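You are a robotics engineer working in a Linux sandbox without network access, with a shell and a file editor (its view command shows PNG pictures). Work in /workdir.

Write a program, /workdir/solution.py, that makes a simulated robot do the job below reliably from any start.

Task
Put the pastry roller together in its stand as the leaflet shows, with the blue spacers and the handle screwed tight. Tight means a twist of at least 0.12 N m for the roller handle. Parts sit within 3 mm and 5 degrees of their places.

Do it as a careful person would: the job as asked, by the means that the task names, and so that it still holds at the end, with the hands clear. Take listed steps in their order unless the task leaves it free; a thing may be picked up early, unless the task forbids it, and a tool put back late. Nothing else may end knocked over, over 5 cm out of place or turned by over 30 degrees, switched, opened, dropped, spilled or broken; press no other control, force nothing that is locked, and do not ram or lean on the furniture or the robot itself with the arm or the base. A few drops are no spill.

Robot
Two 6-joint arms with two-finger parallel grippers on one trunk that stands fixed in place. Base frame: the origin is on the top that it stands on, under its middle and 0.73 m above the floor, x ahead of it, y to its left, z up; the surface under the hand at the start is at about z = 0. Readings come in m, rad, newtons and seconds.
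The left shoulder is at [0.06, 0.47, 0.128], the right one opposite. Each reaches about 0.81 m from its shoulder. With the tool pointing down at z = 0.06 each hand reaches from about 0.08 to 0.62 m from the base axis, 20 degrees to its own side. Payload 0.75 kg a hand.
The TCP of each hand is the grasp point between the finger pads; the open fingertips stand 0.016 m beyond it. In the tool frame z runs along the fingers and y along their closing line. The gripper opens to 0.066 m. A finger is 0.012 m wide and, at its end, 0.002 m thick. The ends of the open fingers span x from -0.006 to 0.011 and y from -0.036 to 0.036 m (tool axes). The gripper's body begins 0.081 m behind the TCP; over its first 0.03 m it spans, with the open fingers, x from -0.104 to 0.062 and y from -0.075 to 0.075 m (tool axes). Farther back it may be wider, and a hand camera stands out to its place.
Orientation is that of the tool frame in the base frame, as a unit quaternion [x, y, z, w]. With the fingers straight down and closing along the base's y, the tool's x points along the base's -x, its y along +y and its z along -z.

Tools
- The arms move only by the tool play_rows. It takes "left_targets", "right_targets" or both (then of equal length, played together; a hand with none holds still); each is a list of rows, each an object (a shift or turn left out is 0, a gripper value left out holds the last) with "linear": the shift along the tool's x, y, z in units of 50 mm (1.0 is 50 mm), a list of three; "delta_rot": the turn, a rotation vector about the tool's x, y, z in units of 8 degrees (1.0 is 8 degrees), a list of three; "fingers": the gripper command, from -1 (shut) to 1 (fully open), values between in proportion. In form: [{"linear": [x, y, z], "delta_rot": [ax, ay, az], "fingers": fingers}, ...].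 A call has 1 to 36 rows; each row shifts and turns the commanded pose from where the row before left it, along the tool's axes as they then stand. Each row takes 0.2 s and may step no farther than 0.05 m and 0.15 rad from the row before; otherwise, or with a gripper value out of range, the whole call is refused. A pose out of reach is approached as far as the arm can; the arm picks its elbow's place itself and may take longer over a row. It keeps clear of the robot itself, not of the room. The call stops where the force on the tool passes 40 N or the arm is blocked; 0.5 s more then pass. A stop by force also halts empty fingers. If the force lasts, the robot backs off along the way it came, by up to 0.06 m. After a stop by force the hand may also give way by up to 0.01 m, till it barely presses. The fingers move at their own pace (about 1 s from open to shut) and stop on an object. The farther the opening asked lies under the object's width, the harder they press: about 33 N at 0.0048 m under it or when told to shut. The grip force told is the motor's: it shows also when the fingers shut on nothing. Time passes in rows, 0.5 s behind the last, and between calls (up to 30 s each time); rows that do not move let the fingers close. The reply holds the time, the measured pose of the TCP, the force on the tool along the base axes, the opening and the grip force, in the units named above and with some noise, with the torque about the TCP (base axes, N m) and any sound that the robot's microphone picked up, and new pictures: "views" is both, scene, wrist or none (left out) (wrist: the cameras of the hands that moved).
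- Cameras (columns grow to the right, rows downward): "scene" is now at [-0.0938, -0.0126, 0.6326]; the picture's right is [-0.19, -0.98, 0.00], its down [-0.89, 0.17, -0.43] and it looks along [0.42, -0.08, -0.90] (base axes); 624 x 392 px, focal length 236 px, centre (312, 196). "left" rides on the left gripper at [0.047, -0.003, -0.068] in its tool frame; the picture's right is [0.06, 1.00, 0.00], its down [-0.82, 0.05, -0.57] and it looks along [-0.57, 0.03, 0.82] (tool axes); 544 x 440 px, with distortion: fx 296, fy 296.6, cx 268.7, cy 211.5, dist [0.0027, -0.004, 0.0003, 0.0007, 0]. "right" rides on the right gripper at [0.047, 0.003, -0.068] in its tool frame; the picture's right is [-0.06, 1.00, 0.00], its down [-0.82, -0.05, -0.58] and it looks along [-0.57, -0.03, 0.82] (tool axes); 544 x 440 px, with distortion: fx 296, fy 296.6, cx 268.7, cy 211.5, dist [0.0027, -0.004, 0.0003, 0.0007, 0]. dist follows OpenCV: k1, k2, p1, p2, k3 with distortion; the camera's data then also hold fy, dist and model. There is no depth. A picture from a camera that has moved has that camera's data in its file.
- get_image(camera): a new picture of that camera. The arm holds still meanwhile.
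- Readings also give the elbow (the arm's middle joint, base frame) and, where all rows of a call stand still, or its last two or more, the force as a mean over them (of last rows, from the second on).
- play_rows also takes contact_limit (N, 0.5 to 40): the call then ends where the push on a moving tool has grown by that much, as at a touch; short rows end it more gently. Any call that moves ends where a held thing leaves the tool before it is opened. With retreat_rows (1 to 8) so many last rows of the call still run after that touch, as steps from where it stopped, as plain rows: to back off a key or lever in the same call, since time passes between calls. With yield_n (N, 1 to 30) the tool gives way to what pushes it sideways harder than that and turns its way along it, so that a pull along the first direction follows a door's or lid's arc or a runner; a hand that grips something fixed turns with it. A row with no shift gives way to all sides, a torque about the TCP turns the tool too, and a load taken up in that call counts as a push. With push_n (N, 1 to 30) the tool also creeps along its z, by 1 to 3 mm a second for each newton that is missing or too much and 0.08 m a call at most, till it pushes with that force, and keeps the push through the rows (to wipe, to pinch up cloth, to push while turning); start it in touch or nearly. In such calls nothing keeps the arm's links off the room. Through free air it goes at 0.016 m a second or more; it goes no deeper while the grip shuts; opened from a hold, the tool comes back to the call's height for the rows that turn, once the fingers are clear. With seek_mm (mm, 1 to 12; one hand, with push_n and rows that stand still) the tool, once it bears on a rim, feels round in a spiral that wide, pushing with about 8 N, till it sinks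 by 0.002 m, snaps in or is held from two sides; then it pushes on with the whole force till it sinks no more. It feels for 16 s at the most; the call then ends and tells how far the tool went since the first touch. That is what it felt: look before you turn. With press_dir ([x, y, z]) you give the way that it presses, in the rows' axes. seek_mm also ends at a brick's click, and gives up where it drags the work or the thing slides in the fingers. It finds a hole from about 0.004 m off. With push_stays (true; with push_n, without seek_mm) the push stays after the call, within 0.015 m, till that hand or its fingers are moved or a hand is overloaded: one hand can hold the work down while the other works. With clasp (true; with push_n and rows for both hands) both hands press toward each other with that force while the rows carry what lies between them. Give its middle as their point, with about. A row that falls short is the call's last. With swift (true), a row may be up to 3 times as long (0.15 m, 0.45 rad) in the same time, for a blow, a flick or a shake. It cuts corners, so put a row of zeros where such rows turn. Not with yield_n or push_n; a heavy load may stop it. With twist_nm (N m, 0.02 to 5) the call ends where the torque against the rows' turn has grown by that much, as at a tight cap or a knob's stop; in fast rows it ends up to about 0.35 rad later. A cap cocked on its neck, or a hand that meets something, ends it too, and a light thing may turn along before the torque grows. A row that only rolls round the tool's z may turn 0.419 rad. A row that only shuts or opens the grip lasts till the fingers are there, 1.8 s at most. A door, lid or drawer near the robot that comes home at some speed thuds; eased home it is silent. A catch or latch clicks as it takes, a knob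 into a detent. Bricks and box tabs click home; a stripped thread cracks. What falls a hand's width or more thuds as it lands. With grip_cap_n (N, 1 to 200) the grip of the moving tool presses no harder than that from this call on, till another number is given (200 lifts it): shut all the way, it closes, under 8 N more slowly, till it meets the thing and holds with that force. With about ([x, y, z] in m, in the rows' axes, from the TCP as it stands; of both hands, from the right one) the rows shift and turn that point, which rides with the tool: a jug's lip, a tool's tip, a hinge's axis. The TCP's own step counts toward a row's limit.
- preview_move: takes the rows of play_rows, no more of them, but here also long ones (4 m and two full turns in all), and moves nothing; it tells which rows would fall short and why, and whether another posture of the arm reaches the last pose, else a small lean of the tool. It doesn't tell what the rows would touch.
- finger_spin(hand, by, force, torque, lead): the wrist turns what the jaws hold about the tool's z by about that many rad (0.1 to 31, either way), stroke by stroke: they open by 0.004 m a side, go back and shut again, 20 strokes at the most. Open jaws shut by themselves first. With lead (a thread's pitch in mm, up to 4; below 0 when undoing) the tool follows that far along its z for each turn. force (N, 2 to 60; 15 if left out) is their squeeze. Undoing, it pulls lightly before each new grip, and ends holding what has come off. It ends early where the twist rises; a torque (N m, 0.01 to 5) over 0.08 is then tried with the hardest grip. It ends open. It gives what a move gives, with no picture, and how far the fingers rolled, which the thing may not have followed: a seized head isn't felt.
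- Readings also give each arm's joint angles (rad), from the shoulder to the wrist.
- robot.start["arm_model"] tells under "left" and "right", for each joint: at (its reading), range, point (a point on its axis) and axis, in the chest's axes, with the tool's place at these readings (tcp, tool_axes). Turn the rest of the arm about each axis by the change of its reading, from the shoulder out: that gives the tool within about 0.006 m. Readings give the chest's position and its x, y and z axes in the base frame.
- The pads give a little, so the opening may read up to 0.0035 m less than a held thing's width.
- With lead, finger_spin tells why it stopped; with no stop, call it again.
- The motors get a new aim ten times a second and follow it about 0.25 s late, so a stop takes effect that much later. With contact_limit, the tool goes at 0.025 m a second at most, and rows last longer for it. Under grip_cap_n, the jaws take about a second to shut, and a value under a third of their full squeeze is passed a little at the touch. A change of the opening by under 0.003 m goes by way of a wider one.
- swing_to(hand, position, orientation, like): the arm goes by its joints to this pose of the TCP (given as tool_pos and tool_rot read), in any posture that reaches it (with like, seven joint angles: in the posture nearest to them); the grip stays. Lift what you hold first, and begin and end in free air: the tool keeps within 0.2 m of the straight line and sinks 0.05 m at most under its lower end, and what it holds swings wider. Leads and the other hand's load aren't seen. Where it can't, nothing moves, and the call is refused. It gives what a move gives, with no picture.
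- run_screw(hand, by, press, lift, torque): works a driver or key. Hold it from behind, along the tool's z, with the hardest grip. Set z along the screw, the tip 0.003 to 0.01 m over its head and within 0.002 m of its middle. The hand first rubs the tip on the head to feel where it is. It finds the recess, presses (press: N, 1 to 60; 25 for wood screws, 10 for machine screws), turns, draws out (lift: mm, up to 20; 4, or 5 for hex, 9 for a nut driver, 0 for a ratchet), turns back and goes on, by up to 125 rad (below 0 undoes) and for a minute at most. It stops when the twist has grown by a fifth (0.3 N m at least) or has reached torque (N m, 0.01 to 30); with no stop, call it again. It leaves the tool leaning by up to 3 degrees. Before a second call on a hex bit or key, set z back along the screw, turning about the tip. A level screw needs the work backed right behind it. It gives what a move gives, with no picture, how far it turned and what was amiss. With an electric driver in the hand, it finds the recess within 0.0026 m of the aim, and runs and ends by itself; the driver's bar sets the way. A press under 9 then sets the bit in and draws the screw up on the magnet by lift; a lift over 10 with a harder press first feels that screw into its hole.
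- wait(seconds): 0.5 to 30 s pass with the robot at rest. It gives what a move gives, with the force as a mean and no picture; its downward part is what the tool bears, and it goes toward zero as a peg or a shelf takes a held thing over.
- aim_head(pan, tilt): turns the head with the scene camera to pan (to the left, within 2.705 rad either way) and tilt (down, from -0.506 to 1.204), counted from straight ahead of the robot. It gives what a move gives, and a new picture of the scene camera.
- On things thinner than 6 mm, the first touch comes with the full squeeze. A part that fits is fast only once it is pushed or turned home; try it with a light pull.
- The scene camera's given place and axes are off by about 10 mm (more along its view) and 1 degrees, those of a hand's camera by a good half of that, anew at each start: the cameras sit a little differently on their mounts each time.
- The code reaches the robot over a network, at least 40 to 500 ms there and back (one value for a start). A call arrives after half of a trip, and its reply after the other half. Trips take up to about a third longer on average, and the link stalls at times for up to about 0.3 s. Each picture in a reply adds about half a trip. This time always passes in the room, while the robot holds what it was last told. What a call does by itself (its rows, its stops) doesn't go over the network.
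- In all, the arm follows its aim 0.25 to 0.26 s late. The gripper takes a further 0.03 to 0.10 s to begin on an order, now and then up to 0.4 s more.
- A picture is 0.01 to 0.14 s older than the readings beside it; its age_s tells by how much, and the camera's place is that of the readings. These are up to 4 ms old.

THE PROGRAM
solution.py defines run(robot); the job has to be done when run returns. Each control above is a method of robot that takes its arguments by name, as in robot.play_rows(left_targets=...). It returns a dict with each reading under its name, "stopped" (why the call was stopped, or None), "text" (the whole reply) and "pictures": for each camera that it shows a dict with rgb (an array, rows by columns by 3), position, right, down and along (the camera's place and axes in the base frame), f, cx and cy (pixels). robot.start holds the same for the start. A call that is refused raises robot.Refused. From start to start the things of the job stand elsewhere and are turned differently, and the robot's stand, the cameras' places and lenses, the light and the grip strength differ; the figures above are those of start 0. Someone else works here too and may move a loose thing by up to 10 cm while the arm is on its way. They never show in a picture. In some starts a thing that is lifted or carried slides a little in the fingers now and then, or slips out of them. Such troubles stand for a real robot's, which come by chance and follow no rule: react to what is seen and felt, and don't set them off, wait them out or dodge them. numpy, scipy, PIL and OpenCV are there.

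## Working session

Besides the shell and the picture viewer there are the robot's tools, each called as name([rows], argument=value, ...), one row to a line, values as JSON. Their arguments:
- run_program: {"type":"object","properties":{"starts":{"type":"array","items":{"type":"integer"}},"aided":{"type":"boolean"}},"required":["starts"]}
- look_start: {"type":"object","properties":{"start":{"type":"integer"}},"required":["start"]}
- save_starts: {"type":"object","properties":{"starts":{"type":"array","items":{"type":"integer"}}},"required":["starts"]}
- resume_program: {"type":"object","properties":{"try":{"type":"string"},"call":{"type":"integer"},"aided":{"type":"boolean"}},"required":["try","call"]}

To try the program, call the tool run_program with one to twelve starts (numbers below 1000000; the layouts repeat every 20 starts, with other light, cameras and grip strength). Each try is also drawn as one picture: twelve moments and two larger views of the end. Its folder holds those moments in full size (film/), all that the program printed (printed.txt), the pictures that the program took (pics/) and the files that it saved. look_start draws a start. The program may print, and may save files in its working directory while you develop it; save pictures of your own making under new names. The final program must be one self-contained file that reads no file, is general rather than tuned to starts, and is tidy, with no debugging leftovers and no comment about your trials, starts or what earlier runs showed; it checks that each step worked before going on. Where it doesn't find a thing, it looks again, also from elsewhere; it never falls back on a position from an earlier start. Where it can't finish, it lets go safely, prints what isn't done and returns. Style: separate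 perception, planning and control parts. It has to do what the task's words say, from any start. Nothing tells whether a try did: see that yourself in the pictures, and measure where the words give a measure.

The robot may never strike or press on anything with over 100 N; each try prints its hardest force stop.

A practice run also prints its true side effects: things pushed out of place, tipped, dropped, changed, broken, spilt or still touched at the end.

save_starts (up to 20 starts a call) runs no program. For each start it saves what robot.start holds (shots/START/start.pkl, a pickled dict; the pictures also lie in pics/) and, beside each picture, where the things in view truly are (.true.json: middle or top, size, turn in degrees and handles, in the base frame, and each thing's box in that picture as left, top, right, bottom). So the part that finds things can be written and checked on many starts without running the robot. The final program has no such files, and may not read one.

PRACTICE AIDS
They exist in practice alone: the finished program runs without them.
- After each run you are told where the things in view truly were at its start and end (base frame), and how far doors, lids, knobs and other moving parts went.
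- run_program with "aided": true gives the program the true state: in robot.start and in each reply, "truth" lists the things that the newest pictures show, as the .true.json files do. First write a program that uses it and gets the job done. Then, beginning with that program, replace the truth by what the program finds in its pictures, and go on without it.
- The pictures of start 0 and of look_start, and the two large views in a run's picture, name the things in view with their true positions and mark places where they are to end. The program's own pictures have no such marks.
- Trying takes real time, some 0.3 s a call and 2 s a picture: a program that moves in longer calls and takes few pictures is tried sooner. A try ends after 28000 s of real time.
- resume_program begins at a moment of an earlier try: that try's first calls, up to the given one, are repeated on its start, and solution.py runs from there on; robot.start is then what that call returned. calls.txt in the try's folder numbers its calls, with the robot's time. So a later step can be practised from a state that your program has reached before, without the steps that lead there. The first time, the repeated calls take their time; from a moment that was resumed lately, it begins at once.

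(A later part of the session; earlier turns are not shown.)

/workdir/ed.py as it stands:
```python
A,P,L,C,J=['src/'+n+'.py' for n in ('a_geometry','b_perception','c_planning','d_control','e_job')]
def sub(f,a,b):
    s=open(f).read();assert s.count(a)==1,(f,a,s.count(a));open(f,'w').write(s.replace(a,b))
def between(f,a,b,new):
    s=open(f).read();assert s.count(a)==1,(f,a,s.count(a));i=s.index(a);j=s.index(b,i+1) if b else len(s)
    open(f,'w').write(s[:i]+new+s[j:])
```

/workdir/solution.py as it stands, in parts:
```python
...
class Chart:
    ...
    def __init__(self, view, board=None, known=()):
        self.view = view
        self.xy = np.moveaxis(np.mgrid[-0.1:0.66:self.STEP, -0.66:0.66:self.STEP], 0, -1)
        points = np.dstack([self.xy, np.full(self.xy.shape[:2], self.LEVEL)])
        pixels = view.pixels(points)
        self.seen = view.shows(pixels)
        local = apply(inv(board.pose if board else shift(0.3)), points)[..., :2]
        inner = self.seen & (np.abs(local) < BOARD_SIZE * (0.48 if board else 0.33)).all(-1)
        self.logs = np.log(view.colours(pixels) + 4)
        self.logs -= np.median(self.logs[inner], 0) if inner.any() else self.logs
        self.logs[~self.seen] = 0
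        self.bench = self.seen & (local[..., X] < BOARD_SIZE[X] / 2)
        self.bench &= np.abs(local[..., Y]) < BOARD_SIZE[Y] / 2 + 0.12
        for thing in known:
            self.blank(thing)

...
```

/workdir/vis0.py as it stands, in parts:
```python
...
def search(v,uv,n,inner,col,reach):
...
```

```bash
cd /workdir && sed -n 296,345p src/b_perception.py; cat src/c_planning.py src/d_control.py
```

```text
def hunt(thing, views, reach):
    """Slides a thing, level, to where the views match its outline best; returns how well they do."""
    outlines = [Outline(view, thing, whole=True) for view in views]
    shifts = np.insert(square_grid(reach, 1.5 / outlines[0].scale), Z, 0, 1)
    score = np.zeros(len(shifts))
    for view, outline in zip(views, outlines):
        if len(outline.points):
            centre = apply(thing.pose, outline.points.mean(0))
            score += outline.response(view.pixels(centre + shifts) - view.pixels(centre))
    thing.pose = shift(*shifts[score.argmax()]) @ thing.pose
    return score.max() / len(views)


def find_flats(thing, views, others=(), doubt=np.inf):
    """Turns a six-sided thing so that its corners lie where its smooth shading is broken."""
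    part = max(thing.shape.sections, key=lambda part: part.hexagon * (part.high - part.low))
    corners = turn(Z, (np.arange(360) + 30) * DEG)
    heights = np.linspace(part.low + 2 * MM, part.high - 3 * MM, 24)[:, None] * UP
    ridge = heights + (part.radius / np.cos(30 * DEG), 0, 0)
    evidence = np.zeros(60)
    for view in views:
        poses = inv(view.pose) @ thing.pose @ corners
        points = apply(poses, ridge + (MM, 0, 0))
        rays = unit((points @ poses[:, :3, :3])[..., :2])
        seen = (rays[..., X] < -0.8) & view.shows(view.project(points))
        seen[seen] = unhidden(view, points[seen], [thing, *others], 0.5 * MM)
        pixel = norm(points.mean((0, 1))) / view.focal[0]
        steps = pixel * np.array([(-0.58 * abs(step), step, 0) for step in range(-2, 3)])
        across = np.log([view.colours(view.project(apply(poses, ridge + step))) + 10 for step in steps])
        profile = (across * seen[..., None]).sum(2) / (seen.sum(1)[:, None] + 4)
        breaks = norm(np.diff(profile, 2, axis=0), axis=(0, 2))
        evidence += breaks.reshape(6, 60).max(0) * MM / pixel
    evidence = sum(weight * np.roll(evidence, step) for step, weight in enumerate((1, 2, 3, 2, 1), -2))
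    turns = wrap(np.arange(60), 60) * DEG
    thing.pose = thing.pose @ turn(Z, turns[(evidence / (1 + (turns / doubt) ** 2)).argmax()])


def find_jaws(views):
    """Sees where the open fingers stand in front of a hand's camera, and so where that is mounted."""
    linkage, blend = views[0].linkage, copy(views[0])
    blend.image = sum(view.image for view in views) / len(views)
    blend.pose, blend.clear = np.eye(4), np.ones_like(blend.clear)
    shape, fits = finger_shape(np.mean([view.gap for view in views])), []
    for depth in np.arange(-27, 28, 6) * MM:
        fingers = Thing(shape, shift(z=depth) @ inv(linkage.mount))
        adjust([(blend, fingers)], *placer({fingers: spread(5, 5, .4, .4)}), (14, 8, 4, 2, 2), search=70)
        fits.append((support([blend], fingers), fingers.pose))
    score, linkage.jaws = max(fits, key=first)
    linkage.errors[14:17] = inv(linkage.jaws @ linkage.mount)[:3, 3]
# ======================================================================================
# Planning
# ======================================================================================

def box_points(xs, ys, zs, step=14):
    axes = [np.linspace(a, b, int(np.ceil((b - a) / step)) + 1) for a, b in (xs, ys, zs)]
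    grid = np.stack(np.meshgrid(*axes), -1).reshape(-1, 3)
    return grid[((grid == grid.min(0)) | (grid == grid.max(0))).any(1)] * MM


# The hand without its fingers: slide, camera, wrist, and the housing opposite the camera.
HAND_BODY = np.vstack([
    box_points((-28, 28), (-75, 75), (-110, -68)),
    box_points((35, 62), (-12, 12), (-84, -64), 8),
    box_points((-35, 35), (-35, 35), (-230, -125), 24),
    np.array([(x, y, z) for y in range(-39, 40, 13) for x, z in (
        (-40, -104), (-53, -98), (-66, -92), (-80, -86), (-93, -93), (-105, -101), (-111, -113),
        (-112, -126), (-90, -137), (-65, -145))]) * MM])
CAMERA_PLACE = np.array([47, 0, -68]) * MM


def lean(heading, tilt):
    """The hand with PINCH at the origin, tilted to point along the heading, the camera on top.

    A negative tilt points it the other way, with the camera underneath.
    """
    return turn(Z, heading + np.pi) @ turn(Y, np.pi + tilt) @ shift(*-PINCH)


def surface_points(shape):
    return np.vstack([rim_points(part, z, 1)[0][::2] for part in shape.sections
                      for z in np.linspace(part.low, part.high, 2 + int((part.high - part.low) / 0.02))])


def clearance(bench, linkage, q, gap, load=None, taking=None):
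    """Spare room in each posture; the fingers may meet the floor and the thing they are taking."""
    hands = linkage.hand(q)
    levels = np.array([np.interp(np.linspace(-16, 58, 11) * MM, -FINGER[:, 0], column)
                       for column in FINGER.T]).T
    tips = np.vstack([finger_corners(gap, side, levels).reshape(-1, 3) for side in (1, -1)])
    if load:
        tips = np.vstack([tips, apply(load.pose, surface_points(load.shape))])
    forearm = apply(linkage.elbow(q), np.linspace(0, linkage.fore, 9)[:, None] * UP)
    spare = np.full(len(q), 0.05)
    for points, margin, over_floor, skip in ((apply(hands, tips), 1 * MM, -3 * MM, taking),
                                             (apply(hands, HAND_BODY), 7 * MM, 7 * MM, None),
                                             (forearm, 45 * MM, 45 * MM, None)):
        height = points[..., Z] - bench.floor(points) - over_floor
        spare = np.minimum(spare, np.minimum(bench.room(points, skip) - margin, height).min(-1))
    return spare


def joint_line(start, end, step=0.05):
    return np.linspace(start, end, int(np.abs(end - start).max() / step) + 2)


def straight_line(linkage, start, end, step=5 * MM):
    """Postures that take the hand from one pose to another along a straight line."""
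    six = as_six(inv(start) @ end)
    count = int(max(norm(six[:3]) / step, norm(six[3:]) / 0.05)) + 2
    return linkage.joints(start @ nudge(np.linspace(0, 1, count)[:, None] * six))


def plan_route(bench, linkage, start, goal, gap, load=None, margin=12 * MM):
    """The lowest way from posture to posture that keeps clear: up, across and down again."""
    here, there = linkage.hand(start), linkage.hand(goal)
    ends = clearance(bench, linkage, np.array([start, goal]), gap, load)

    def lift(pose, z, spare):
        leg = straight_line(linkage, pose, shift(z=max(z - pose[Z, 3], 0)) @ pose, 10 * MM)
        good = linkage.freedom(leg) > min(0, linkage.freedom(leg[0])) - 0.01
        good &= clearance(bench, linkage, leg, gap, load) > min(margin, spare) - 2 * MM
        return leg[:max(1, np.cumprod(good).sum())]

    for drawn_in in (0, 0.3, 0.6):
        for z in np.arange(min(here[Z, 3], there[Z, 3]), 0.48, 0.04):
            up, down = lift(here, z, ends[0]), lift(there, z, ends[1])
            via = (up[-1] + down[-1]) / 2 + drawn_in * np.array([0, -1, 0.8, 0, 0.2, 0])
            across = np.vstack([joint_line(up[-1], via), joint_line(via, down[-1])])
            places = linkage.hand(across)[:, None, :3, 3]
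            gone = norm(places - np.array([here, there])[:, :3, 3], axis=-1)
            needed = np.minimum((ends - 2 * MM + 0.2 * gone).min(1), margin)
            if (clearance(bench, linkage, across, gap, load) > needed).all():
                return np.vstack([up, across, down[::-1]])
    if margin > 0:
        return plan_route(bench, linkage, start, goal, gap, load, 0)
    raise Setback("there is no clear way for the arm")


def park_posture(linkage):
    x, y = linkage.shoulder[:2]
    return linkage.joints(shift(x + 0.24, y + 0.03 * np.sign(y), 0.25) @ lean(np.pi, 0))


def tour_postures(bench, linkage, heights, count, random, target=None):
    """Postures, as unlike as may be, from which a hand's camera sees a target, or else the board."""
    tries, side = 700, np.sign(linkage.shoulder[Y])
    hands = lean(random.uniform(-np.pi, np.pi, tries), random.uniform(-15, 35, tries) * DEG)
    looks = (hands @ linkage.mount)[:, :3, Z]
    if target is None:
        spots = random.uniform((-0.06, -0.03, 0), (0.03, 0.2, 0), (tries, 3)) * (1, side, 1)
        target = apply(bench.board.pose, spots)
    hands[:, :3, 3] = target + looks * (random.uniform(*heights, tries) / looks[:, Z])[:, None]
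    q = linkage.joints(hands)
    q = q[(linkage.freedom(q) > 0.1) & (clearance(bench, linkage, q, FULL_GAP) > 0.03)]
    if len(q) < count:
        raise Setback("the hand has nowhere to look from")
    chosen = [q[:, 5].argmin(), q[:, 5].argmax()]
    while len(chosen) < count:
        apart = norm((q[:, None] - q[chosen]) * (1, 1.5, 1, 1.5, 1.5, 0.5), axis=-1)
        chosen.append(apart.min(1).argmax())
    return sorted(q[chosen], key=lambda posture: posture[5])


def drawn_back(hands, share=1.0):
    """The poses from which hands reach in: up and back, in the plane between their fingers."""
    across = hands[..., :3, Y]
    back, up = unit(np.cross(across, UP)), unit(UP - across * across[..., Z:])
    wristward = 0.1 * hands[..., :3, X] - hands[..., :3, Z]
    back *= np.sign((back * wristward).sum(-1, keepdims=True))
    return frame(position=np.asarray(share)[..., None] * (40 * MM * back + 55 * MM * up)) @ hands


def effort(bench, linkage, hands, gap, taking=None):
    """The cost of each row of hand poses; infinite where one is out of reach or has no room."""
    q = linkage.joints(hands)
    freedom = linkage.freedom(q).min(1)
    able = (freedom > 0) & (np.abs(np.diff(q, axis=1)) < 1.5).all((1, 2))
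    spare = np.full(len(q), -1.0)
    if able.any():
        room = clearance(bench, linkage, q[able].reshape(-1, 6), gap, taking=taking)
        spare[able] = room.reshape(able.sum(), -1).min(1)
    cost = np.exp(-np.abs(freedom) / 0.15) + np.exp(-np.abs(spare) / (5 * MM))
    return np.where(spare > 0, cost + 2 * linkage.levers(q)[:, 0, 0] + 0.2 * np.abs(q[:, 0, 3]), np.inf)


@dataclass(frozen=True)
class Hold:
    """How a part is held: how far up, how wide it is there, and the hand's tilts, best first."""
    height: float
    width: float
    tilts: tuple


HOLDS = {WHEEL: Hold(15 * MM, 22 * MM, (29, 20, 38, 10)),
         SPACER: Hold(3.2 * MM, 24 * MM, (29, 20, 38, 10)),
         AXLE: Hold(76 * MM, 8 * MM, (-27, -35)),
         HANDLE: Hold(14 * MM, 24 * MM, (-15, -23, -31, -6))}
LYING_TILTS = (-55, 55, -70, 70, -85, 85)
# How much wider than a part the fingers open: to take it, with and without room, and to leave it.
TAKING_PLAYS, LEAVING_PLAY = (20 * MM, 11 * MM), 12 * MM
APPROACH = 10 * MM


@dataclass
class Grasp:
    thing: Thing
    linkage: Linkage
    pose: np.ndarray  # of the hand, in the thing's frame
    gap: float
    final: bool  # whether the thing can be mounted as it is then held

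    @property
    def hand(self):
        return self.thing.pose @ self.pose


def hands_on(thing, tilt):
    """The poses, in a thing's own frame, in which a hand of this tilt to its axis can take it."""
    headings = np.arange(30, 390, 60 if thing.shape is HANDLE else 15) * DEG
    poses = shift(z=HOLDS[thing.shape].height) @ lean(headings, tilt)
    if thing.lying:
        poses = shift(z=2 * MM) @ poses @ shift(z=3 * MM)
        if thing.shape.bore:
            poses = np.concatenate([poses, shift(z=thing.shape.height) @ turn(X, np.pi) @ poses])
    return poses


def plan_grasp(bench, postures, thing, play, final):
    """The grasp that suits both taking a thing and mounting it, or else standing it up; or None.

    postures tells for each linkage how it stands now.
    """
    best, hold = (np.inf, None), HOLDS[thing.shape]
    gap, plan_use = hold.width + play, plan_mounting if final else plan_standing
    for rank, tilt in enumerate(LYING_TILTS if thing.lying else hold.tilts):
        poses = hands_on(thing, tilt * DEG)
        hands = drawn_back(thing.pose @ poses[:, None], (0, 0.2, 0.5, 1))
        for linkage, q in postures.items():
            costs = 0.6 * rank + effort(bench, linkage, hands, gap, thing)
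            costs += 0.25 * np.sqrt(np.abs(linkage.joints(hands[:, -1]) - q).max(1))
            for i in np.argsort(costs)[:4 if thing.shape is AXLE else 1]:
                if costs[i] < best[0]:
                    load = Thing(thing.shape, inv(poses[i]))
                    cost = costs[i] + plan_use(bench.without(thing), linkage, load)[0]
                    best = min(best, (cost, Grasp(thing, linkage, poses[i], gap, final)), key=first)
    return best[1]


def right_way_up(load):
    """The load's pose; a ring is alike at both ends, and its foot is the end away from the hand."""
    if load.shape.bore and load.pose[Z, Z] > 0:
        return load.pose @ shift(z=load.shape.height) @ turn(X, np.pi)
    return load.pose


def beside(load):
    """Two shifts of the hand, sideways and level, that show its camera what is under the load."""
    pose = right_way_up(load)
    level = unit(np.cross(pose[:3, Z], (0, 1, 0)))
    sight_normal = np.array([np.cos(18 * DEG), 0, np.sin(18 * DEG)])
    off = (pose[:3, 3] - APPROACH * pose[:3, Z] - CAMERA_PLACE) @ sight_normal
    slope = level @ sight_normal
    along = np.clip(off * slope / (slope ** 2 + 0.02), -30 * MM, 90 * MM)
    return frame(position=along * level + np.array([(0, 45, 0), (0, -45, 0)]) * MM)


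def plan_mounting(bench, linkage, load):
    """Cost and pose of the load at the entry, turned so that the arm can bring it down there."""
    poses = bench.entry @ turn(Z, np.arange(0, 360, 60 if load.shape is AXLE else 10) * DEG)
    depth = min(bench.entry[Z, 3] - bench.seat[Z, 3], 60 * MM)
    hands = poses[:, None] @ shift(z=np.array([APPROACH, -depth])) @ inv(right_way_up(load))
    hands = np.concatenate([hands[:, :1] @ beside(load), hands, drawn_back(hands[:, 1:])], 1)
    costs = effort(bench, linkage, hands, HOLDS[load.shape].width + LEAVING_PLAY)
    return costs.min(), poses[costs.argmin()]


def plan_depth(bench, linkage, load, entry):
    """How far the hand can lead a part down before its own body would meet the axle's tip."""
    depths = np.linspace(0, bench.entry[Z, 3] - bench.seat[Z, 3], 40)
    q = linkage.joints(entry @ shift(z=-depths) @ inv(load.pose))
    clear = clearance(bench, linkage, q, HOLDS[load.shape].width) > 0
    return depths[np.cumprod(clear | (depths < 60 * MM)).sum() - 1]


def plan_standing(bench, linkage, load):
    """Cost and pose of the load upright on a free spot that both arms reach, or the axle in its cup."""
    spots = apply(bench.board.pose, np.insert(square_grid(0.12, 0.035) * (1, 2.2), Z, 0, 1))
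    if load.shape is AXLE:
        spots = np.array([thing.pose[:3, 3] for thing in bench.fixed if thing.shape is CUP])
    room = bench.room(spots + 10 * MM * UP)
    costs = 3 * norm(spots[:, :2] - (0.2, 0), axis=1) + 3 * np.exp(-(room - 0.03) / 0.02)
    chosen = np.argsort(costs + 10 * (room < 0.035))[:8]
    poses = (frame(position=spots[chosen, None]) @ turn(Z, np.arange(12) * 30 * DEG)).reshape(-1, 4, 4)
    hands = drawn_back(poses[:, None] @ inv(right_way_up(load)), (0, 0.5, 1))
    costs = costs[chosen].repeat(12) + effort(bench, linkage, hands, HOLDS[load.shape].width + LEAVING_PLAY)
    return costs.min(), poses[costs.argmin()]


def plan_fetch(bench, postures, shape):
    """A grasp for one of the loose things of this shape, by choice an upright one near the stand."""
    things = bench.of(shape)
    things.sort(key=lambda thing: (not thing.upright, norm(thing.middle - bench.stand.middle)))
    for final, play, thing in product((True, False), TAKING_PLAYS, things):
        grasp = plan_grasp(bench, postures, thing, play, final)
        if grasp:
            return grasp
    raise Setback(f"no {shape.name} is within reach" if things else f"no {shape.name} is in sight")


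def spin_posture(linkage, handle, tilt):
    """The posture with the fingers along two flats and the wrist's axis through the handle's."""
    foot = handle.pose[:3, 3]
    inward = np.arctan2(*(linkage.shoulder - foot)[[Y, X]])
    tool = shift(*foot) @ shift(z=13 * MM) @ lean(inward, -tilt) @ shift(PINCH[X])
    q = linkage.joints(tool @ linkage.mount @ nudge(linkage.errors[14:]) @ linkage.jaws)
    q[5] += wrap(yaw_of(linkage.hand(q)) - yaw_of(handle.pose) - 30 * DEG, 60 * DEG)
    return q


def plan_spin(linkages, handle):
    """The linkage that can stand most upright over the handle, and the tilt that it needs."""
    for tilt in np.arange(20) * DEG:
        for linkage in linkages:
            if linkage.freedom(spin_posture(linkage, handle, tilt)) > 0.1:
                return linkage, tilt
    raise Setback("the stand is too far away to turn the handle")


# ======================================================================================
# Control
# ======================================================================================

def row(six=np.zeros(6), gap=None):
    """One row of play_rows: a shift and a turn in the tool's axes, and the fingers' opening."""
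    order = {"linear": (six[:3] / 0.05).tolist(), "delta_rot": (six[3:] / (8 * DEG)).tolist()}
    if gap is not None:
        order["fingers"] = float(np.clip(2 * gap / FULL_GAP - 1, -1, 1))
    return order


class Arm:
    """Drives one soft arm in joint space, aiming each joint past its sag and its friction."""
    MOST_TRIM = np.array([15, 20, 30, 15, 15, 15]) / 1000

    def __init__(self, robot, name):
        self.robot, self.name, self.reply = robot, name, robot.start
        camera = View(robot.start["pictures"][name]).pose
        self.linkage = Linkage(robot.start["arm_model"][name], robot.start["chest position"],
                               inv(self.read_pose) @ camera)
        self.aim, self.aim_known = self.q - self.lag(self.q), False
        self.trim = np.zeros((2, 6))  # learnt extra lag of each joint, going down and going up
        self.load = None  # the held thing, posed in the hand's frame
        self.took_from = None  # the pose in which that lay

    def reading(self, name):
        return np.array(self.reply[f"{self.name}_{name}"])

    @property
    def read_pose(self):
        return frame(Rotation.from_quat(self.reading("tool_rot")).as_matrix(), self.reading("tool_pos"))

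    @property
    def q(self):
        return self.linkage.read_joints(self.read_pose)

    @property
    def hand(self):
        return self.linkage.hand(self.q)

    @property
    def gap(self):
        return float(self.reading("finger_gap"))

    @property
    def holding(self):
        return bool(self.load) and -4 * MM < self.gap - HOLDS[self.load.shape].width < 1.5 * MM

    @property
    def twist(self):
        """The torque with which the hand turns clockwise, seen from behind."""
        return -self.reading("torque") @ self.read_pose[:3, Z]

    def lag(self, q, way=0):
        """How far beyond its aim each joint comes to rest after moving this way."""
        reach = self.linkage.levers(q)[0]
        sag = np.array([0, 2 + 38 * reach, 7, 0, 0, 0])
        friction = np.array([2, 4 + 27 * reach, 11, 4, 6, 4])
        return (sag - friction * way) / 1000

    def send(self, rows, **options):
        """Plays the rows. If they are not played to the end, the aim is no longer known."""
        try:
            for start in range(0, len(rows), 36):
                targets = {f"{self.name}_targets": rows[start:start + 36]}
                self.reply = self.robot.play_rows(**targets, **options)
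                if self.reply["stopped"] or "out of reach" in self.reply["text"]:
                    raise Stopped(self.reply["stopped"] or f"the {self.name} arm fell short")
        except (Stopped, self.robot.Refused):
            self.aim, self.aim_known = self.q - self.lag(self.q), False
            raise

    def anchor(self):
        """Orders the present posture in absolute terms, after which the aim is known exactly."""
        aim = self.q - self.lag(self.q)
        pose = self.linkage.read_pose(aim)
        with suppress(self.robot.Refused):
            self.reply = self.robot.swing_to(
                hand=self.name, position=pose[:3, 3].tolist(),
                orientation=Rotation.from_matrix(pose[:3, :3]).as_quat().tolist(),
                like=np.insert(aim * self.linkage.signs, 2, 0).tolist())
            self.aim, self.aim_known = aim, not self.reply["stopped"]

    def play(self, aims, gap=None, **options):
        """Sends rows that lead through the aimed postures, the first one setting the fingers."""
        rows, last = [], self.linkage.read_pose(self.aim)
        for aim in aims:
            six = as_six(inv(last) @ self.linkage.read_pose(aim))
            count = int(max(norm(six[:3]) / 0.045, norm(six[3:]) / 0.14)) + 1
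            for pose in self.linkage.read_pose(np.linspace(self.aim, aim, count + 1)[1:]):
                rows.append(row(as_six(inv(last) @ pose), None if rows else gap))
                last = pose
            self.aim = aim
        self.send(rows, **options)

    def aims_for(self, path):
        """The aims that make the joints pass through these postures; unmoved joints keep theirs."""
        aims, aim, held, way = [], self.aim, path[0], np.zeros(6)
        for q in path[1:]:
            moving = (np.abs(q - held) > 0.0015) | ((q - held) * way > 0)
            way, held = np.where(moving, np.sign(q - held), way), np.where(moving, q, held)
            aim = np.where(moving, q - self.lag(q, way) - np.where(way > 0, *self.trim[::-1]), aim)
            aims.append(aim)
        return aims, way

    def paced(self, path, pace):
        """The path resampled to one posture a row, at most pace apart, easing in and out."""
        poses = self.linkage.read_pose(path)
        six = as_six(inv(poses[:-1]) @ poses[1:])
        rows = np.r_[0, np.cumsum(np.maximum(norm(six[:, :3], axis=1) / pace,
                                             norm(six[:, 3:], axis=1) / 0.12) + 1e-9)]
        steps = np.r_[0, 0.5, np.ones(max(int(rows[-1]), 1)), 0.5, 0.2]
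        moments = np.cumsum(steps) * rows[-1] / steps.sum()
        return np.stack([np.interp(moments, rows, joint) for joint in path.T], 1)

    def follow(self, path, pace=0.03, free=True, **options):
        """Moves through the postures; in free air it learns from where the joints end up."""
        if not self.aim_known:
            self.anchor()
        path = self.paced(path, pace) if pace else path
        aims, way = self.aims_for(path)
        self.play(aims + aims[-1:], **options)
        if free and self.aim_known:
            slid = np.nonzero((path[-1] - path[-4:][0]) * way > 0.012)[0]
            miss = np.clip(self.q - path[-1], -0.015, 0.015)
            self.trim[(way[slid] > 0).astype(int), slid] += 0.7 * miss[slid]
            self.trim = np.clip(self.trim, -self.MOST_TRIM, self.MOST_TRIM)

    def slide(self, goal, pace=0.015, **options):
        """Moves the hand to a pose along a straight line."""
        path = straight_line(self.linkage, self.hand, goal)
        if self.linkage.freedom(path[-1]) < min(-0.15, self.linkage.freedom(path[0])):
            raise Setback("the place is out of the arm's reach")
        self.follow(path, pace, **options)

    def stiff_wrist(self, goal, point):
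        """The posture that brings a point of the hand to its goal by the three big joints alone."""
        q, wanted = self.q, apply(goal, point[None])[0]
        for _ in range(3):
            places = apply(self.linkage.hand(q + 1e-5 * np.eye(4, 6, -1)), point[None])[:, 0]
            q[:3] += np.linalg.solve((places[1:] - places[0]).T / 1e-5, wanted - places[0])
        return q

    def settle(self, goal, point=PINCH, across=0.8 * MM, height=2 * MM, tries=12):
        """Brings a point of the hand close to its goal. Stuck joints get a short run-up."""
        for attempt in range(tries):
            miss = (apply(self.hand, point[None]) - apply(goal, point[None]))[0]
            q, target = self.q, self.linkage.joints(goal)
            if np.abs(target - q)[3:].max() > 0.014 + 0.001 * attempt:
                redo = np.abs(target - q) > (0.002, 0.002, 0.002, 0.007, 0.007, 0.007)
            elif max(norm(miss[:2]) / across, abs(miss[Z]) / height) > 1 + 0.1 * attempt:
                target = self.stiff_wrist(goal, point)
                redo = np.abs(target - q) > np.r_[1.2 * across, np.full(2, min(2 * across, height)), 1, 1, 1]
                redo[np.abs(target - q).argmax()] = True
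            else:
                break
            target = np.where(redo, target, q)
            run_up = redo * np.array([0.014, 0.014, 0.014, 0.02, 0.02, 0.02])
            self.follow(np.vstack([q, target - np.outer([1, 1, 0.6, 0.25, 0], run_up)]), pace=None)
        dbg('settle', attempt, (apply(self.hand, point[None]) - apply(goal, point[None]))[0] * 1000)

    def roll(self, angle, pace=0.4, gap=None, **options):
        """Turns the last joint alone, once the fingers have come to the gap."""
        count = int(abs(angle) / pace) + 1
        step = np.eye(6)[5] * angle / count
        self.aim = self.aim + count * step
        self.send([row(gap=gap)] * (gap is not None) + [row(step)] * count, **options)

    def grip(self, gap):
        self.send([row(gap=gap)])

    def look(self):
        self.send([row()], views="wrist")
        view = View(self.reply["pictures"][self.name])
        tool = frame((view.pose @ inv(self.linkage.mount))[:3, :3], self.reading("tool_pos"))
        return view.ride(self.linkage, self.linkage.read_joints(tool), self.gap)
```

```bash
cd /workdir && cat src/e_job.py src/z_dev.py rp.py x_mischief.py
```

```text
# ======================================================================================
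# The job
# ======================================================================================

HIGH_TOUR, LOW_TOUR = (0.24, 0.28), (0.06, 0.12)
# Where a part is offered to its entry, try by try: millimetres off in x and y, and degrees turned.
OFFERS = ((0, 0, 0), (0, 0, 0), (1.5, 0, 12), (-1.5, 0, -12), (0, 1.5, 0), (0, -1.5, 0))
# The fingers' gaps round the handle. Shut all the way, they would squeeze it out as they turn it.
FREE_GAP, SPINNING_GAP, TIGHTENING_GAP = 44 * MM, 22.5 * MM, 18 * MM
TIGHT = 0.12  # N m


class Job:
    def __init__(self, robot):
        self.robot, self.random = robot, np.random.default_rng(0)
        self.arms = [Arm(robot, name) for name in ("left", "right")]
        self.bench = None
        self.head_error = np.eye(4)
        self.offered = False  # whether the next part may already be in the stand
        self.screwed, self.tight = 0.0, False

    # ---- Getting about

    def arm_of(self, linkage):
        return next(arm for arm in self.arms if arm.linkage is linkage)

    def go(self, arm, q, gap=None, margin=12 * MM):
        route = plan_route(self.bench, arm.linkage, arm.q, q, max(arm.gap, gap or 0), arm.load, margin)
        arm.follow(route, gap=gap)

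    def park(self, but=None):
        for arm in self.arms:
            if arm is not but and np.abs(arm.q - park_posture(arm.linkage)).max() > 0.15:
                self.go(arm, park_posture(arm.linkage), margin=25 * MM)

    def travel(self, arm, q, **options):
        """Takes an arm to a posture; the bench is for one arm at a time."""
        self.park(but=arm)
        self.go(arm, q, **options)

    # ---- Looking

    def overview(self, glance=0.0):
        """A picture from the head, turned aside by up to the angle glance."""
        pan, tilt = (0, 1.0) + self.random.uniform(-glance, glance, 2)
        view = View(self.robot.aim_head(pan=float(pan), tilt=float(tilt))["pictures"]["scene"])
        view.pose = view.pose @ self.head_error
        return view

    def tour(self, arm, heights, count, target=None):
        postures = tour_postures(self.bench, arm.linkage, heights, count, self.random, target)
        views = []
        for q in postures[::-1 if arm.q[5] > 0 else 1]:
            self.travel(arm, q, gap=FULL_GAP, margin=25 * MM)
            views.append(arm.look())
        return views

    def find_bench(self):
        """Takes the arms out of the head's sight and finds the board. Returns the view of it."""
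        for arm in self.arms:
            up = straight_line(arm.linkage, arm.hand, shift(z=max(0, 0.26 - arm.hand[Z, 3])) @ arm.hand)
            arm.follow(np.vstack([up, joint_line(up[-1], park_posture(arm.linkage))]), gap=FULL_GAP)
        fixed = [Thing(ARM_BASE, shift(*arm.linkage.shoulder[:2])) for arm in self.arms]
        for glance in (0, 0.1, 0.15, 0.2):
            view = self.overview(glance)
            board = Chart(view).board()
            if board:
                self.bench = Bench(board, fixed + [Thing(MAST, shift())])
                return view
        raise Setback("the board is not in sight")

    def survey(self):
        """Maps the bench, and learns from the things on it where the hands and cameras truly are."""
        views = [self.find_bench()]
        bench, head = self.bench, views[0].pose
        take_stock(bench, views)
        for arm in self.arms:
            high = self.tour(arm, HIGH_TOUR, 6)
            views += high
            jaws = find_jaws(high)
            calibrate(views, landmarks_of(bench), (45, 15, 0))
            take_stock(bench, views)
            if not bench.stand or not bench.of(AXLE):
                raise Setback("the stand and the axle are not both in sight")
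            views += self.tour(arm, LOW_TOUR, 4)
            agreement = calibrate(views, landmarks_of(bench), (15, 0))
            dbg('calibrated', jaws, agreement, six(arm.linkage.mount @ nudge(arm.linkage.errors[14:]) @ arm.linkage.jaws), arm.linkage.errors * 1000)
            if jaws < 0.8 or agreement < 0.6:
                raise Setback(f"the {arm.name} hand's pictures do not agree with each other")
        self.head_error = self.head_error @ inv(head) @ views[0].pose
        bench.fixed.append(Thing(CUP, shift(*bench.of(AXLE)[0].pose[:2, 3], BOARD_TOP)))

    def look_around(self, thorough):
        """Maps the bench anew from the head, and if that is not enough, from the hands too."""
        views = [self.overview(0.1 * thorough)]
        take_stock(self.bench, views)
        if thorough or not self.bench.complete:
            for arm in self.arms:
                views += self.tour(arm, HIGH_TOUR, 4)
            take_stock(self.bench, views)
        if not self.bench.stand:
            raise Setback("the stand is not in sight")

    def sits(self, part, arm=None):
        """Whether a part is in its place, as seen by an arm that is there, or else from around it."""
        bench = self.bench
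        if arm and in_place(bench, part, arm.look()):
            return True
        arm = min(self.arms, key=lambda arm: norm(arm.linkage.shoulder - part.middle))
        views, seat = self.tour(arm, LOW_TOUR, 3, part.middle), inv(bench.stand.pose) @ part.pose
        track_stand(bench, views)
        part.pose = bench.stand.pose @ seat
        return any(in_place(bench, part, view) for view in views)

    # ---- Taking and leaving things

    def reach_for(self, arm, grasp):
        """Brings the open fingers round a thing. False if it turns out to lie otherwise than known."""
        self.travel(arm, arm.linkage.joints(drawn_back(grasp.hand)), gap=grasp.gap)
        if not still_there(self.bench, grasp.thing, arm.look()):
            return False
        arm.slide(drawn_back(grasp.hand, 0.06), 10 * MM)
        if not still_there(self.bench, grasp.thing, arm.look()):
            arm.slide(drawn_back(arm.hand))
            return False
        arm.settle(grasp.hand, across=1.2 * MM, height=MM)
        return True

    def take(self, arm, thing):
        arm.grip(0)
        arm.load = in_fingers(thing, arm.hand)
        arm.took_from = arm.hand @ arm.load.pose
        dbg('gap', arm.gap * 1000, arm.reading('grip_force'))
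        if not arm.holding:
            self.let_go(arm)
            raise Setback(f"the fingers did not get the {thing.shape.name}")
        self.bench.loose.remove(thing)
        arm.slide(shift(z=45 * MM) @ arm.hand, 10 * MM)
        find_load(arm.load, arm.look())

    def let_go(self, arm):
        gap, arm.load = max(arm.gap, HOLDS[arm.load.shape].width) + LEAVING_PLAY, None
        arm.grip(gap)
        arm.slide(drawn_back(arm.hand), 12 * MM)

    def put_down(self, arm):
        """Stands the load on a free spot, or if it is held wrongly for that, lays it back."""
        load = arm.load
        cost, place = plan_standing(self.bench, arm.linkage, load)
        if np.isinf(cost):
            place = arm.took_from
        self.travel(arm, arm.linkage.joints(shift(z=45 * MM) @ place @ inv(load.pose)))
        with suppress(Setback):
            find_load(load, arm.look())
        with suppress(Stopped):
            for z in (35 * MM, -2 * MM):
                arm.slide(shift(z=z) @ place @ inv(load.pose), 6 * MM, free=False)
        self.bench.loose.append(Thing(load.shape, place))
        self.let_go(arm)

    def fetch(self, shape):
        """Picks up a part for mounting. One that lies badly for that is first stood up elsewhere."""
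        for _ in range(8):
            grasp = plan_fetch(self.bench, {arm.linkage: arm.q for arm in self.arms}, shape)
            arm = self.arm_of(grasp.linkage)
            dbg('fetch', shape.name, arm.name, grasp.final, grasp.thing.middle * 1000, tilt_of(grasp.thing.pose) / DEG, 'tilt', np.arctan2(grasp.pose[Z, X], -grasp.pose[Z, Z]) / DEG, grasp.gap * 1000, arm.linkage.joints(grasp.hand))
            if self.reach_for(arm, grasp):
                self.take(arm, grasp.thing)
                if grasp.final:
                    return arm
                self.put_down(arm)
        raise Setback(f"the {shape.name} could not be taken")

    # ---- Mounting a part

    def line_up(self, arm, looks):
        """Sees the load and the entry in the same pictures. Returns the load's pose at the entry."""
        bench, load, views = self.bench, arm.load, []
        cost, entry = plan_mounting(bench, arm.linkage, load)
        if np.isinf(cost):
            raise Setback(f"the {load.shape.name} cannot be mounted as it is held")
        turned = inv(bench.entry) @ entry
        sides = entry @ shift(z=APPROACH) @ inv(load.pose) @ beside(load)
        for hand in sorted(sides, key=lambda hand: norm((hand - arm.hand)[:3, 3]))[:looks]:
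            self.travel(arm, arm.linkage.joints(hand))
            views.append(arm.look())
            find_load(load, views[-1])
        track_stand(bench, views)
        return frame((bench.entry @ turned)[:3, :3], find_entry(bench, views))

    def lower(self, arm, entry):
        """Leads the load down from the entry in growing steps. False if it does not go in."""
        load = arm.load

        def hand_at(depth):
            return entry @ shift(z=-depth) @ inv(load.pose)

        def reached():
            return -(inv(entry) @ arm.hand @ load.pose)[Z, 3]

        arm.slide(hand_at(-APPROACH))
        find_load(load, arm.look())
        planned = plan_depth(self.bench, arm.linkage, load, entry)
        end, enough = (planned, 12 * MM) if load.shape.bore else (planned + 4 * MM, planned - 6.5 * MM)
        with suppress(Stopped):
            arm.settle(hand_at(-4 * MM), load.pose[:3, 3])
            for depth in [step * MM for step in (3, 8, 16, 30, 60) if (step + 3) * MM < end] + [end]:
                arm.slide(hand_at(depth), 2 * MM + depth / 15, free=False)
                dbg('down', depth * 1000, six(inv(entry) @ arm.hand @ load.pose), arm.reading('contact_force'))
                if depth - reached() > 6.5 * MM:
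                    break
        if arm.holding and reached() < enough:
            with suppress(Setback):
                find_load(load, arm.look())
            if reached() < enough:
                arm.slide(hand_at(-APPROACH), 6 * MM)
                return False
        return True

    def mount(self, arm):
        """Offers the load to its entry until it goes in, and leaves it there."""
        for attempt, (x, y, angle) in enumerate(OFFERS):
            entry = self.line_up(arm, 2 if attempt or arm.load.shape is HANDLE else 1)
            self.offered = True
            if self.lower(arm, entry @ shift(x * MM, y * MM) @ turn(Z, angle * DEG)):
                return self.let_go(arm)
        raise Setback(f"the {arm.load.shape.name} does not go into its place")

    def add_part(self):
        """Does the leaflet's next step, and sees that the part sits where it should."""
        bench = self.bench
        part = Thing(LEAFLET[len(bench.built)][0], bench.seat)
        self.offered = self.offered and self.sits(part)
        if not self.offered:
            arm = self.fetch(part.shape)
            self.mount(arm)
            part.pose = bench.seat
            if not self.sits(part, arm):
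                raise Setback(f"the {part.shape.name} is not in its place")
        bench.built.append(part)
        self.offered = False

    # ---- Screwing the handle down

    def straddle(self, arm, tilt, near):
        """Centres the open fingers on two flats of the handle, with the last joint near an angle."""
        handle = self.bench.built[-1]
        in_place(self.bench, handle, arm.look())
        q = spin_posture(arm.linkage, handle, tilt)
        q[5] = near + wrap(q[5] - near, 60 * DEG)
        if abs(q[5] - arm.q[5]) > 0.05:
            arm.roll(q[5] - arm.q[5])
        arm.settle(arm.linkage.hand(q), across=1.2 * MM, tries=4)

    def run_down(self, arm):
        """Spins the handle on with a light grip, slowly near the thread's end, until it resists."""
        handle, flats = self.bench.built[-1], arm.q[5]
        for _ in range(2 * THREAD_TURNS + 2):
            free = THREAD_TURNS * 2 * np.pi - 0.45 - self.screwed
            stroke, pace = (min(free, 270 * DEG), 0.4) if free > 0.1 else (120 * DEG, 0.08)
            start = -stroke / 2 + wrap(flats + stroke / 2, 60 * DEG)
            arm.roll(start - arm.q[5], gap=FREE_GAP)
            try:
                arm.roll(stroke, pace, SPINNING_GAP, twist_nm=TIGHT)
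            except Stopped:
                return arm.grip(FREE_GAP)
            finally:
                flats = arm.q[5]
                self.screwed += flats - start
                handle.pose = handle.pose @ turn(Z, start - flats) @ shift(z=(start - flats) * THREAD_PITCH / 2 / np.pi)
                dbg('stroke', self.screwed / 2 / np.pi, arm.twist, arm.gap * 1000, arm.hand[:3, 3] * 1000)
        arm.grip(FREE_GAP)
        raise Setback("the handle turns on without getting tight")

    def tighten(self, arm):
        """Turns on in small steps with a firm grip, until the twist is well over the one asked."""
        arm.roll(-0.2)
        arm.roll(0.2, 0.05)
        friction, twists = max(arm.twist, 0), [0, 0]
        for gap in (SPINNING_GAP, TIGHTENING_GAP):
            arm.grip(gap)
        prised_open = arm.gap + 0.8 * MM
        with suppress(Stopped):
            while len(twists) < 22 and twists[-1] < 2.7 * TIGHT and arm.gap < prised_open:
                arm.roll(2 * DEG)
                twists.append(arm.twist - friction)
        self.tight = np.mean(sorted(twists)[-2:]) > 1.6 * TIGHT
        dbg('tighten', friction, np.array(twists), arm.gap * 1000, arm.reading('grip_force'))
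        arm.grip(FREE_GAP)

    def confirm_handle(self, arm):
        if not self.sits(self.bench.built[-1], arm):
            self.bench.built.pop()
            self.offered, self.screwed, self.tight = True, 0.0, False
            raise Setback("the handle is not in its place")

    def screw_handle(self):
        bench = self.bench
        if len(bench.built) < len(LEAFLET):
            self.add_part()
        handle = bench.built[-1]
        linkage, tilt = plan_spin([arm.linkage for arm in self.arms], handle)
        arm = self.arm_of(linkage)
        end = bench.stand.pose[Z, 3] + LEAFLET[-1][1] - THREAD_TURNS * THREAD_PITCH

        def astride():
            return linkage.hand(spin_posture(linkage, handle, tilt))

        self.travel(arm, linkage.joints(drawn_back(astride())), gap=FULL_GAP)
        self.confirm_handle(arm)
        self.travel(arm, linkage.joints(drawn_back(astride())))
        arm.slide(astride(), 10 * MM)
        home = arm.q[5]
        try:
            self.straddle(arm, tilt, home)
            for _ in range(8):
                if self.tight:
                    break
                self.run_down(arm)
                self.straddle(arm, tilt, home)
                if self.screwed > (THREAD_TURNS - 0.25) * 2 * np.pi or handle.pose[Z, 3] < end + 2 * MM:
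                    self.tighten(arm)
        finally:
            arm.roll(home - arm.q[5], gap=FULL_GAP)
            arm.slide(drawn_back(arm.hand), 10 * MM)
        self.confirm_handle(arm)
        if not self.tight:
            raise Setback("the handle does not get tight")

    # ---- The whole

    def clear_hands(self):
        """Puts down what a hand still holds, and takes both arms away."""
        for arm in self.arms:
            if arm.holding:
                self.put_down(arm)
            arm.load = None
        self.park()

    def persist(self, step, tries=8):
        """Does a step; after a setback it clears the hands, looks around and tries again."""
        for attempt in range(tries):
            try:
                if attempt and self.bench:
                    self.clear_hands()
                    if step != self.survey:
                        self.look_around(thorough=attempt > 1)
                return step()
            except (Setback, self.robot.Refused) as setback:
                dbg('SETBACK', setback)
                if attempt == tries - 1:
                    raise
                print(f"Trying again, as {setback}.")

    def work(self):
        self.persist(self.survey, 3)
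        for _ in LEAFLET:
            self.persist(self.add_part)
        self.persist(self.screw_handle, 4)

    def undone(self):
        built = len(self.bench.built) if self.bench else 0
        steps = [f"mounting the {shape.name}" for shape, _ in LEAFLET[built:]]
        return steps + ["tightening the handle"] * (not self.tight)


def run(robot):
    job = Job(robot)
    try:
        job.work()
        print("The pastry roller is put together, and its handle is tight.")
    except (Setback, robot.Refused) as setback:
        print(f"Giving up, as {setback}. Not done: {', '.join(job.undone()) or 'the last check'}.")
    finally:
        if job.bench:
            with suppress(Setback, robot.Refused):
                job.persist(job.clear_hands, 3)


# ---- dev only
import pickle as _pk, time as _tm, traceback as _tb, os as _os
np.set_printoptions(precision=2, suppress=True, linewidth=200)
def _pack(r):
    r=dict(r)
    if 'pictures' in r: r['pictures']={c:dict(p,rgb=cv2.imencode('.png',p['rgb'])[1]) for c,p in r['pictures'].items()}
    return r
def _unpack(r):
    r=dict(r)
    if 'pictures' in r: r['pictures']={c:dict(p,rgb=cv2.imdecode(p['rgb'],1)) for c,p in r['pictures'].items()}
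    return r
class Rec:
    def __init__(s,robot): s.r=robot;s.start=robot.start;s.Refused=robot.Refused;s.log=[('start',{},_pack(robot.start))]
    def __getattr__(s,n):
        def f(**kw):
            try: t=_tm.time();r=getattr(s.r,n)(**kw);r['real']=_tm.time()-t
            except s.Refused as e:
                s.log.append((n,kw,{'refused':str(e)}));raise
            s.log.append((n,kw,_pack(r)))
            if r.get('stopped'): dbg('STOPPED',r['stopped'])
            for l in r.get('text','').split('\n'):
                if 'sound' in l or 'heard' in l: dbg('SOUND',l)
            return r
        return f
_REC=[None];_LINES=[]
def dbg(*a):
    l=f'[{len(_REC[0].log)-1 if _REC[0] else 0}] '+' '.join(f'{x:.2f}' if isinstance(x,(float,np.floating)) else str(x) for x in a)
    _LINES.append(l)
    if _os.environ.get('DEVPRINT'): print(l)
class _P(_pk.Pickler):
    def persistent_id(s,o):
        if isinstance(o,Rec): return ('robot',)
        if isinstance(o,type) and globals().get(o.__name__) is o: return ('g',o.__name__)
        if isinstance(o,Shape):
            for k,v in globals().items():
                if v is o: return ('g',k)
    def reducer_override(s,o):
        if globals().get(type(o).__name__) is type(o):
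            d=dict(o.__dict__)
            import copyreg
            return (copyreg._reconstructor,(type(o),object,None),d)
        return NotImplemented
def checkpoint(job,name):
    if _REC[0] and not _os.environ.get('OFFLINE'):
        n=len(_REC[0].log)-1;_P(open(f'ck_{n}.pkl','wb')).dump(job);dbg('CHECKPOINT',name)
def restore(path):
    _REC[0].log=_pk.load(open(_os.path.dirname(path)+'/log.pkl','rb'))[:int(path.split('_')[-1][:-4])+1]
    class U(_pk.Unpickler):
        def persistent_load(s,p): return _REC[0] if p[0]=='robot' else globals()[p[1]]
    return U(open(path,'rb')).load()
def six(pose): return as_six(pose) * np.repeat([1000, 1 / DEG], 3)
_persist=Job.persist
def _p(job,step,*a):
    _persist(job,step,*a);checkpoint(job,step.__name__+' %d real %.0f t %.0f'%(len(job.bench.built),_tm.time()-_T0,max(a.reply['t'] for a in job.arms)))
    if _REC[0] and not _os.environ.get('OFFLINE'): open('dbg.txt','w').write('\n'.join(_LINES)+'\n')
Job.persist=_p
_T0=_tm.time()
def carry_on(job):
    while len(job.bench.built)<len(LEAFLET): job.persist(job.add_part)
    job.persist(job.screw_handle,3);job.clear_hands()
_run=run
def run(robot):
    rec=_REC[0]=Rec(robot);t=_tm.time();c=_tm.process_time()
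    try: _run(rec)
    except Exception: print(_tb.format_exc()[-250:]);_LINES.append(_tb.format_exc())
    finally:
        import resource;print('real %.0f cpu %.0f mem %.0f'%(_tm.time()-t,_tm.process_time()-c,resource.getrusage(0).ru_maxrss/1000))
        _pk.dump(rec.log,open('log.pkl','wb'));open('dbg.txt','w').write('\n'.join(_LINES)+'\n')
"""offline helpers: replay of logs, overlays"""
import pickle,glob,sys,os
os.environ.setdefault('DEVPRINT','1')
import lib
from lib import *
from mont import mont
def load(n,k=0):
    return pickle.load(open(folder(n,k)+'/log.pkl','rb'))
def folder(n,k=0):
    return f'/workdir/runs/{int(n):03d}_start{k}' if k else sorted(glob.glob(f'/workdir/runs/{int(n):03d}_*'))[0]
class Stop(BaseException): pass
class Replay:
    class Refused(Exception): pass
    def __init__(s,log,upto=None): s.log=log;s.i=0;s.start=lib._unpack(log[0][2]);s.upto=upto or len(log)
    def __getattr__(s,n):
        def f(**kw):
            s.i+=1
            if s.i>=s.upto: raise Stop('end')
            name,k,r=s.log[s.i]
            if name!=n or k.get('views')!=kw.get('views'): raise Stop(f'diverged at {s.i}: {n} vs {name}')
            if 'refused' in r: raise s.Refused(r['refused'])
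            return lib._unpack(r)
        return f
def overlay(view,things,scale=2,others=(),crop=None,gain=1):
    im=cv2.resize(np.clip(view.image[...,::-1]*float(gain),0,255).astype(np.uint8),None,fx=scale,fy=scale,interpolation=cv2.INTER_CUBIC)
    for t in things:
        o=Outline(view,t,others)
        for p,m in zip(o.pixels,o.matched()):
            cv2.circle(im,tuple((((p+.5)*scale-.5)*16).astype(int)),16,(0,255,0) if m else (0,0,255),-1,cv2.LINE_AA,4)
    if crop is not None:
        x,y,w,h=[int(c*scale) for c in crop];im=cv2.copyMakeBorder(im,h,h,w,w,cv2.BORDER_CONSTANT)[y+h-h//2:y+h+h//2,x+w-w//2:x+w+w//2]
    return im
def truth(log):
    T={}
    for n,k,r in log:
        for t in r.get('truth',[]) or []:
            T[(t['name'],tuple(np.round(t['centre'],3)))]=t
    return list(T.values())
def at(n,ck,k=0):
    """job restored at a checkpoint, and a function giving the view of any call"""
    log=load(n,k);d=folder(n,k)
    os.environ['OFFLINE']='1';R=Replay(log);R.i=ck;rec=lib._REC[0]=lib.Rec(R);rec.log=list(log[:ck+1])
    job=lib.restore(f'{d}/ck_{ck}.pkl')
    def view(i):
        r=lib._unpack(log[i][2]);(c,p),=r['pictures'].items();v=View(p)
        if c=='scene': v.pose=v.pose@job.head_error;return v
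        a=job.arms[c=='right'];tool=frame((v.pose @ inv(a.linkage.mount))[:3, :3], r[c+"_tool_pos"])
        return v.ride(a.linkage,a.linkage.read_joints(tool),r[c+'_finger_gap'])
    return job,view,log
def unroll(v,pose,z0,z1,half=18,s=10):
    """picture resampled on the plane through the axis that faces the camera; mm grid ticks"""
    eye=(inv(pose)@v.pose)[:3,3];u=unit(np.cross(UP,eye))
    a,z=np.meshgrid(np.arange(-half,half,1/s),np.arange(z1,z0,-1/s))
    P=apply(pose,(a[...,None]*u+z[...,None]*UP)*MM)
    im=cv2.remap(np.ascontiguousarray(v.image[...,::-1]).astype(np.uint8),v.pixels(P).astype(np.float32),None,cv2.INTER_CUBIC)
    for k in range(z0,z1):
        y=int((z1-k)*s);cv2.line(im,(0,y),(14 if k%5==0 else 6,y),(255,0,0),1)
        if k%5==0: cv2.putText(im,str(k),(14,y+4),0,.35,(255,0,0),1)
    for k in range(-half,half):
        x=int((k+half)*s);cv2.line(im,(x,0),(x,14 if k%5==0 else 6),(255,0,0),1)
    def circ(r,h,col=(0,255,0)):
        t=np.arange(0,360,8)*DEG;p=np.c_[r*np.cos(t),r*np.sin(t),np.full(len(t),h)]*MM;n=np.cross(u,UP)
        p=eye+(p-eye)*(-(eye@n)/((p-eye)@n))[:,None]
        for q in p/MM: cv2.circle(im,(int((q@u+half)*s),int((z1-q[2])*s)),1,col,-1)
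    return im,circ
def topview(v,pose,z,half=14,s=16,gain=1):
    """picture resampled on the plane z (mm) of a pose; circ draws circles"""
    eye=(inv(pose)@v.pose)[:3,3]/MM
    x,y=np.meshgrid(np.arange(-half,half,1/s),np.arange(half,-half,-1/s))
    P=apply(pose,np.dstack([x,y,np.full(x.shape,z)])*MM)
    im=cv2.remap(np.ascontiguousarray(v.image[...,::-1]).astype(np.uint8),v.pixels(P).astype(np.float32),None,cv2.INTER_CUBIC)
    im=np.clip(im*float(gain),0,255).astype(np.uint8)
    def circ(r,h,col=(0,255,0)):
        t=np.arange(0,360,15)*DEG;p=np.c_[r*np.cos(t),r*np.sin(t),np.full(len(t),h)]
        p=eye+(p-eye)*(z-eye[2])/(h-eye[2])
        for q in p: cv2.circle(im,(int((q[0]+half)*s),int((half-q[1])*s)),1,col,-1)
    return im,circ
def aims_of(log,arms,i0,i1=None):
    """per call: arm, aims of all rows, q before, q after (from rows; re-anchored at swings)"""
    out=[];P={a.name:a.linkage.read_pose(a.aim) for a in arms};L={a.name:a.linkage for a in arms}
    def q(r,n): return L[n].read_joints(frame(Rotation.from_quat(r[n+'_tool_rot']).as_matrix(),r[n+'_tool_pos']))
    last=log[i0][2]
    for i in range(i0+1,i1 or len(log)):
        n,k,r=log[i]
        if 'left_tool_pos' not in r: continue
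        if n=='swing_to': P[k['hand']]=frame(Rotation.from_quat(k['orientation']).as_matrix(),k['position'])
        for h in P:
            if h+'_targets' in k:
                A=[L[h].read_joints(P[h])]
                for row in k[h+'_targets']:
                    P[h]=P[h]@nudge(np.r_[np.array(row.get('linear',[0,0,0]))*.05,np.array(row.get('delta_rot',[0,0,0]))*8*DEG]);A.append(L[h].read_joints(P[h]))
                out.append((i,h,np.array(A),q(last,h),q(r,h),np.delete(r[h+'_joint angles'],2)*L[h].signs))
        last=r
    return out

# dev: provoke drops and slides
_fetch,_take=Job.fetch,Job.take
def _plan(job):
    if not hasattr(job,'mis'):
        r=np.random.default_rng(int(abs(job.robot.start['left_tool_pos'][0])*1e4+abs(job.robot.start['right_tool_pos'][1])*1e8))
        job.mis={0:r.choice(['drop','slide','drop']),8:r.choice(['drop','slide','drop']),int(r.choice([1,3,5,7])):'drop',int(r.choice([2,4,6])):'drop'};job.mr=r
        dbg('MISCHIEF',job.mis)
    return job.mis
def _f(job,shape):
    arm=_fetch(job,shape);n=len(job.bench.built)
    if _plan(job).get(n)=='drop':
        del job.mis[n]
        e=plan_mounting(job.bench,arm.linkage,arm.load)[1]@shift(z=APPROACH)@inv(arm.load.pose)@beside(arm.load)
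        e=min(e,key=lambda h:norm((h-arm.hand)[:3,3]))
        route=plan_route(job.bench,arm.linkage,arm.q,arm.linkage.joints(e),arm.gap,arm.load)
        arm.follow(route[:max(2,int(len(route)*job.mr.uniform(.3,.9)))]);arm.grip(arm.gap+.008);arm.grip(0);dbg('DROPPED',shape.name)
        raise Stopped('dropped '+shape.name)
    return arm
def _t(job,arm,thing):
    n=len(job.bench.built)
    if _plan(job).get(n)=='slide' and thing.upright:
        del job.mis[n];d=shift(z=job.mr.uniform(.012,.03));dbg('SLID',d[2,3]*1000)
        arm.slide(d@arm.hand);thing.pose=d@thing.pose
    _take(job,arm,thing)
Job.fetch,Job.take=_f,_t
```

```bash
cd /workdir && cp -r src src_v3 && python3 - <<'E'
from ed import *
sub(P,"        self.xy = np.moveaxis(np.mgrid[-0.1:0.66:self.STEP, -0.66:0.66:self.STEP], 0, -1)\n","")
E
cat > final.py <<'E'
import glob,re
s=''.join(open(f).read() for f in sorted(glob.glob('/workdir/src/[a-e]_*.py')))
s=''.join(l for l in s.splitlines(True) if not re.search(r'\bdbg\(',l)).rstrip()+'\n'
open('/workdir/solution.py','w').write(s)
compile(s,'solution.py','exec')
for i,l in enumerate(s.split('\n'),1):
    if len(l)>112: print('long',i,len(l),l.strip()[:60])
print(len(s.split('\n')),'lines')
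E
python3 final.py; python3 -m pyflakes solution.py 2>&1 | head; python3 -c "import solution"; grep -n "six(" solution.py | grep -v as_six | head
```

```text
long 921 113 return [(doubt, shift(*PINCH + out * outward) @ turn(Y, angl
long 1705 120 handle.pose = handle.pose @ turn(Z, start - flats) @ shift(z
1810 lines
python3.13: No module named pyflakes
```

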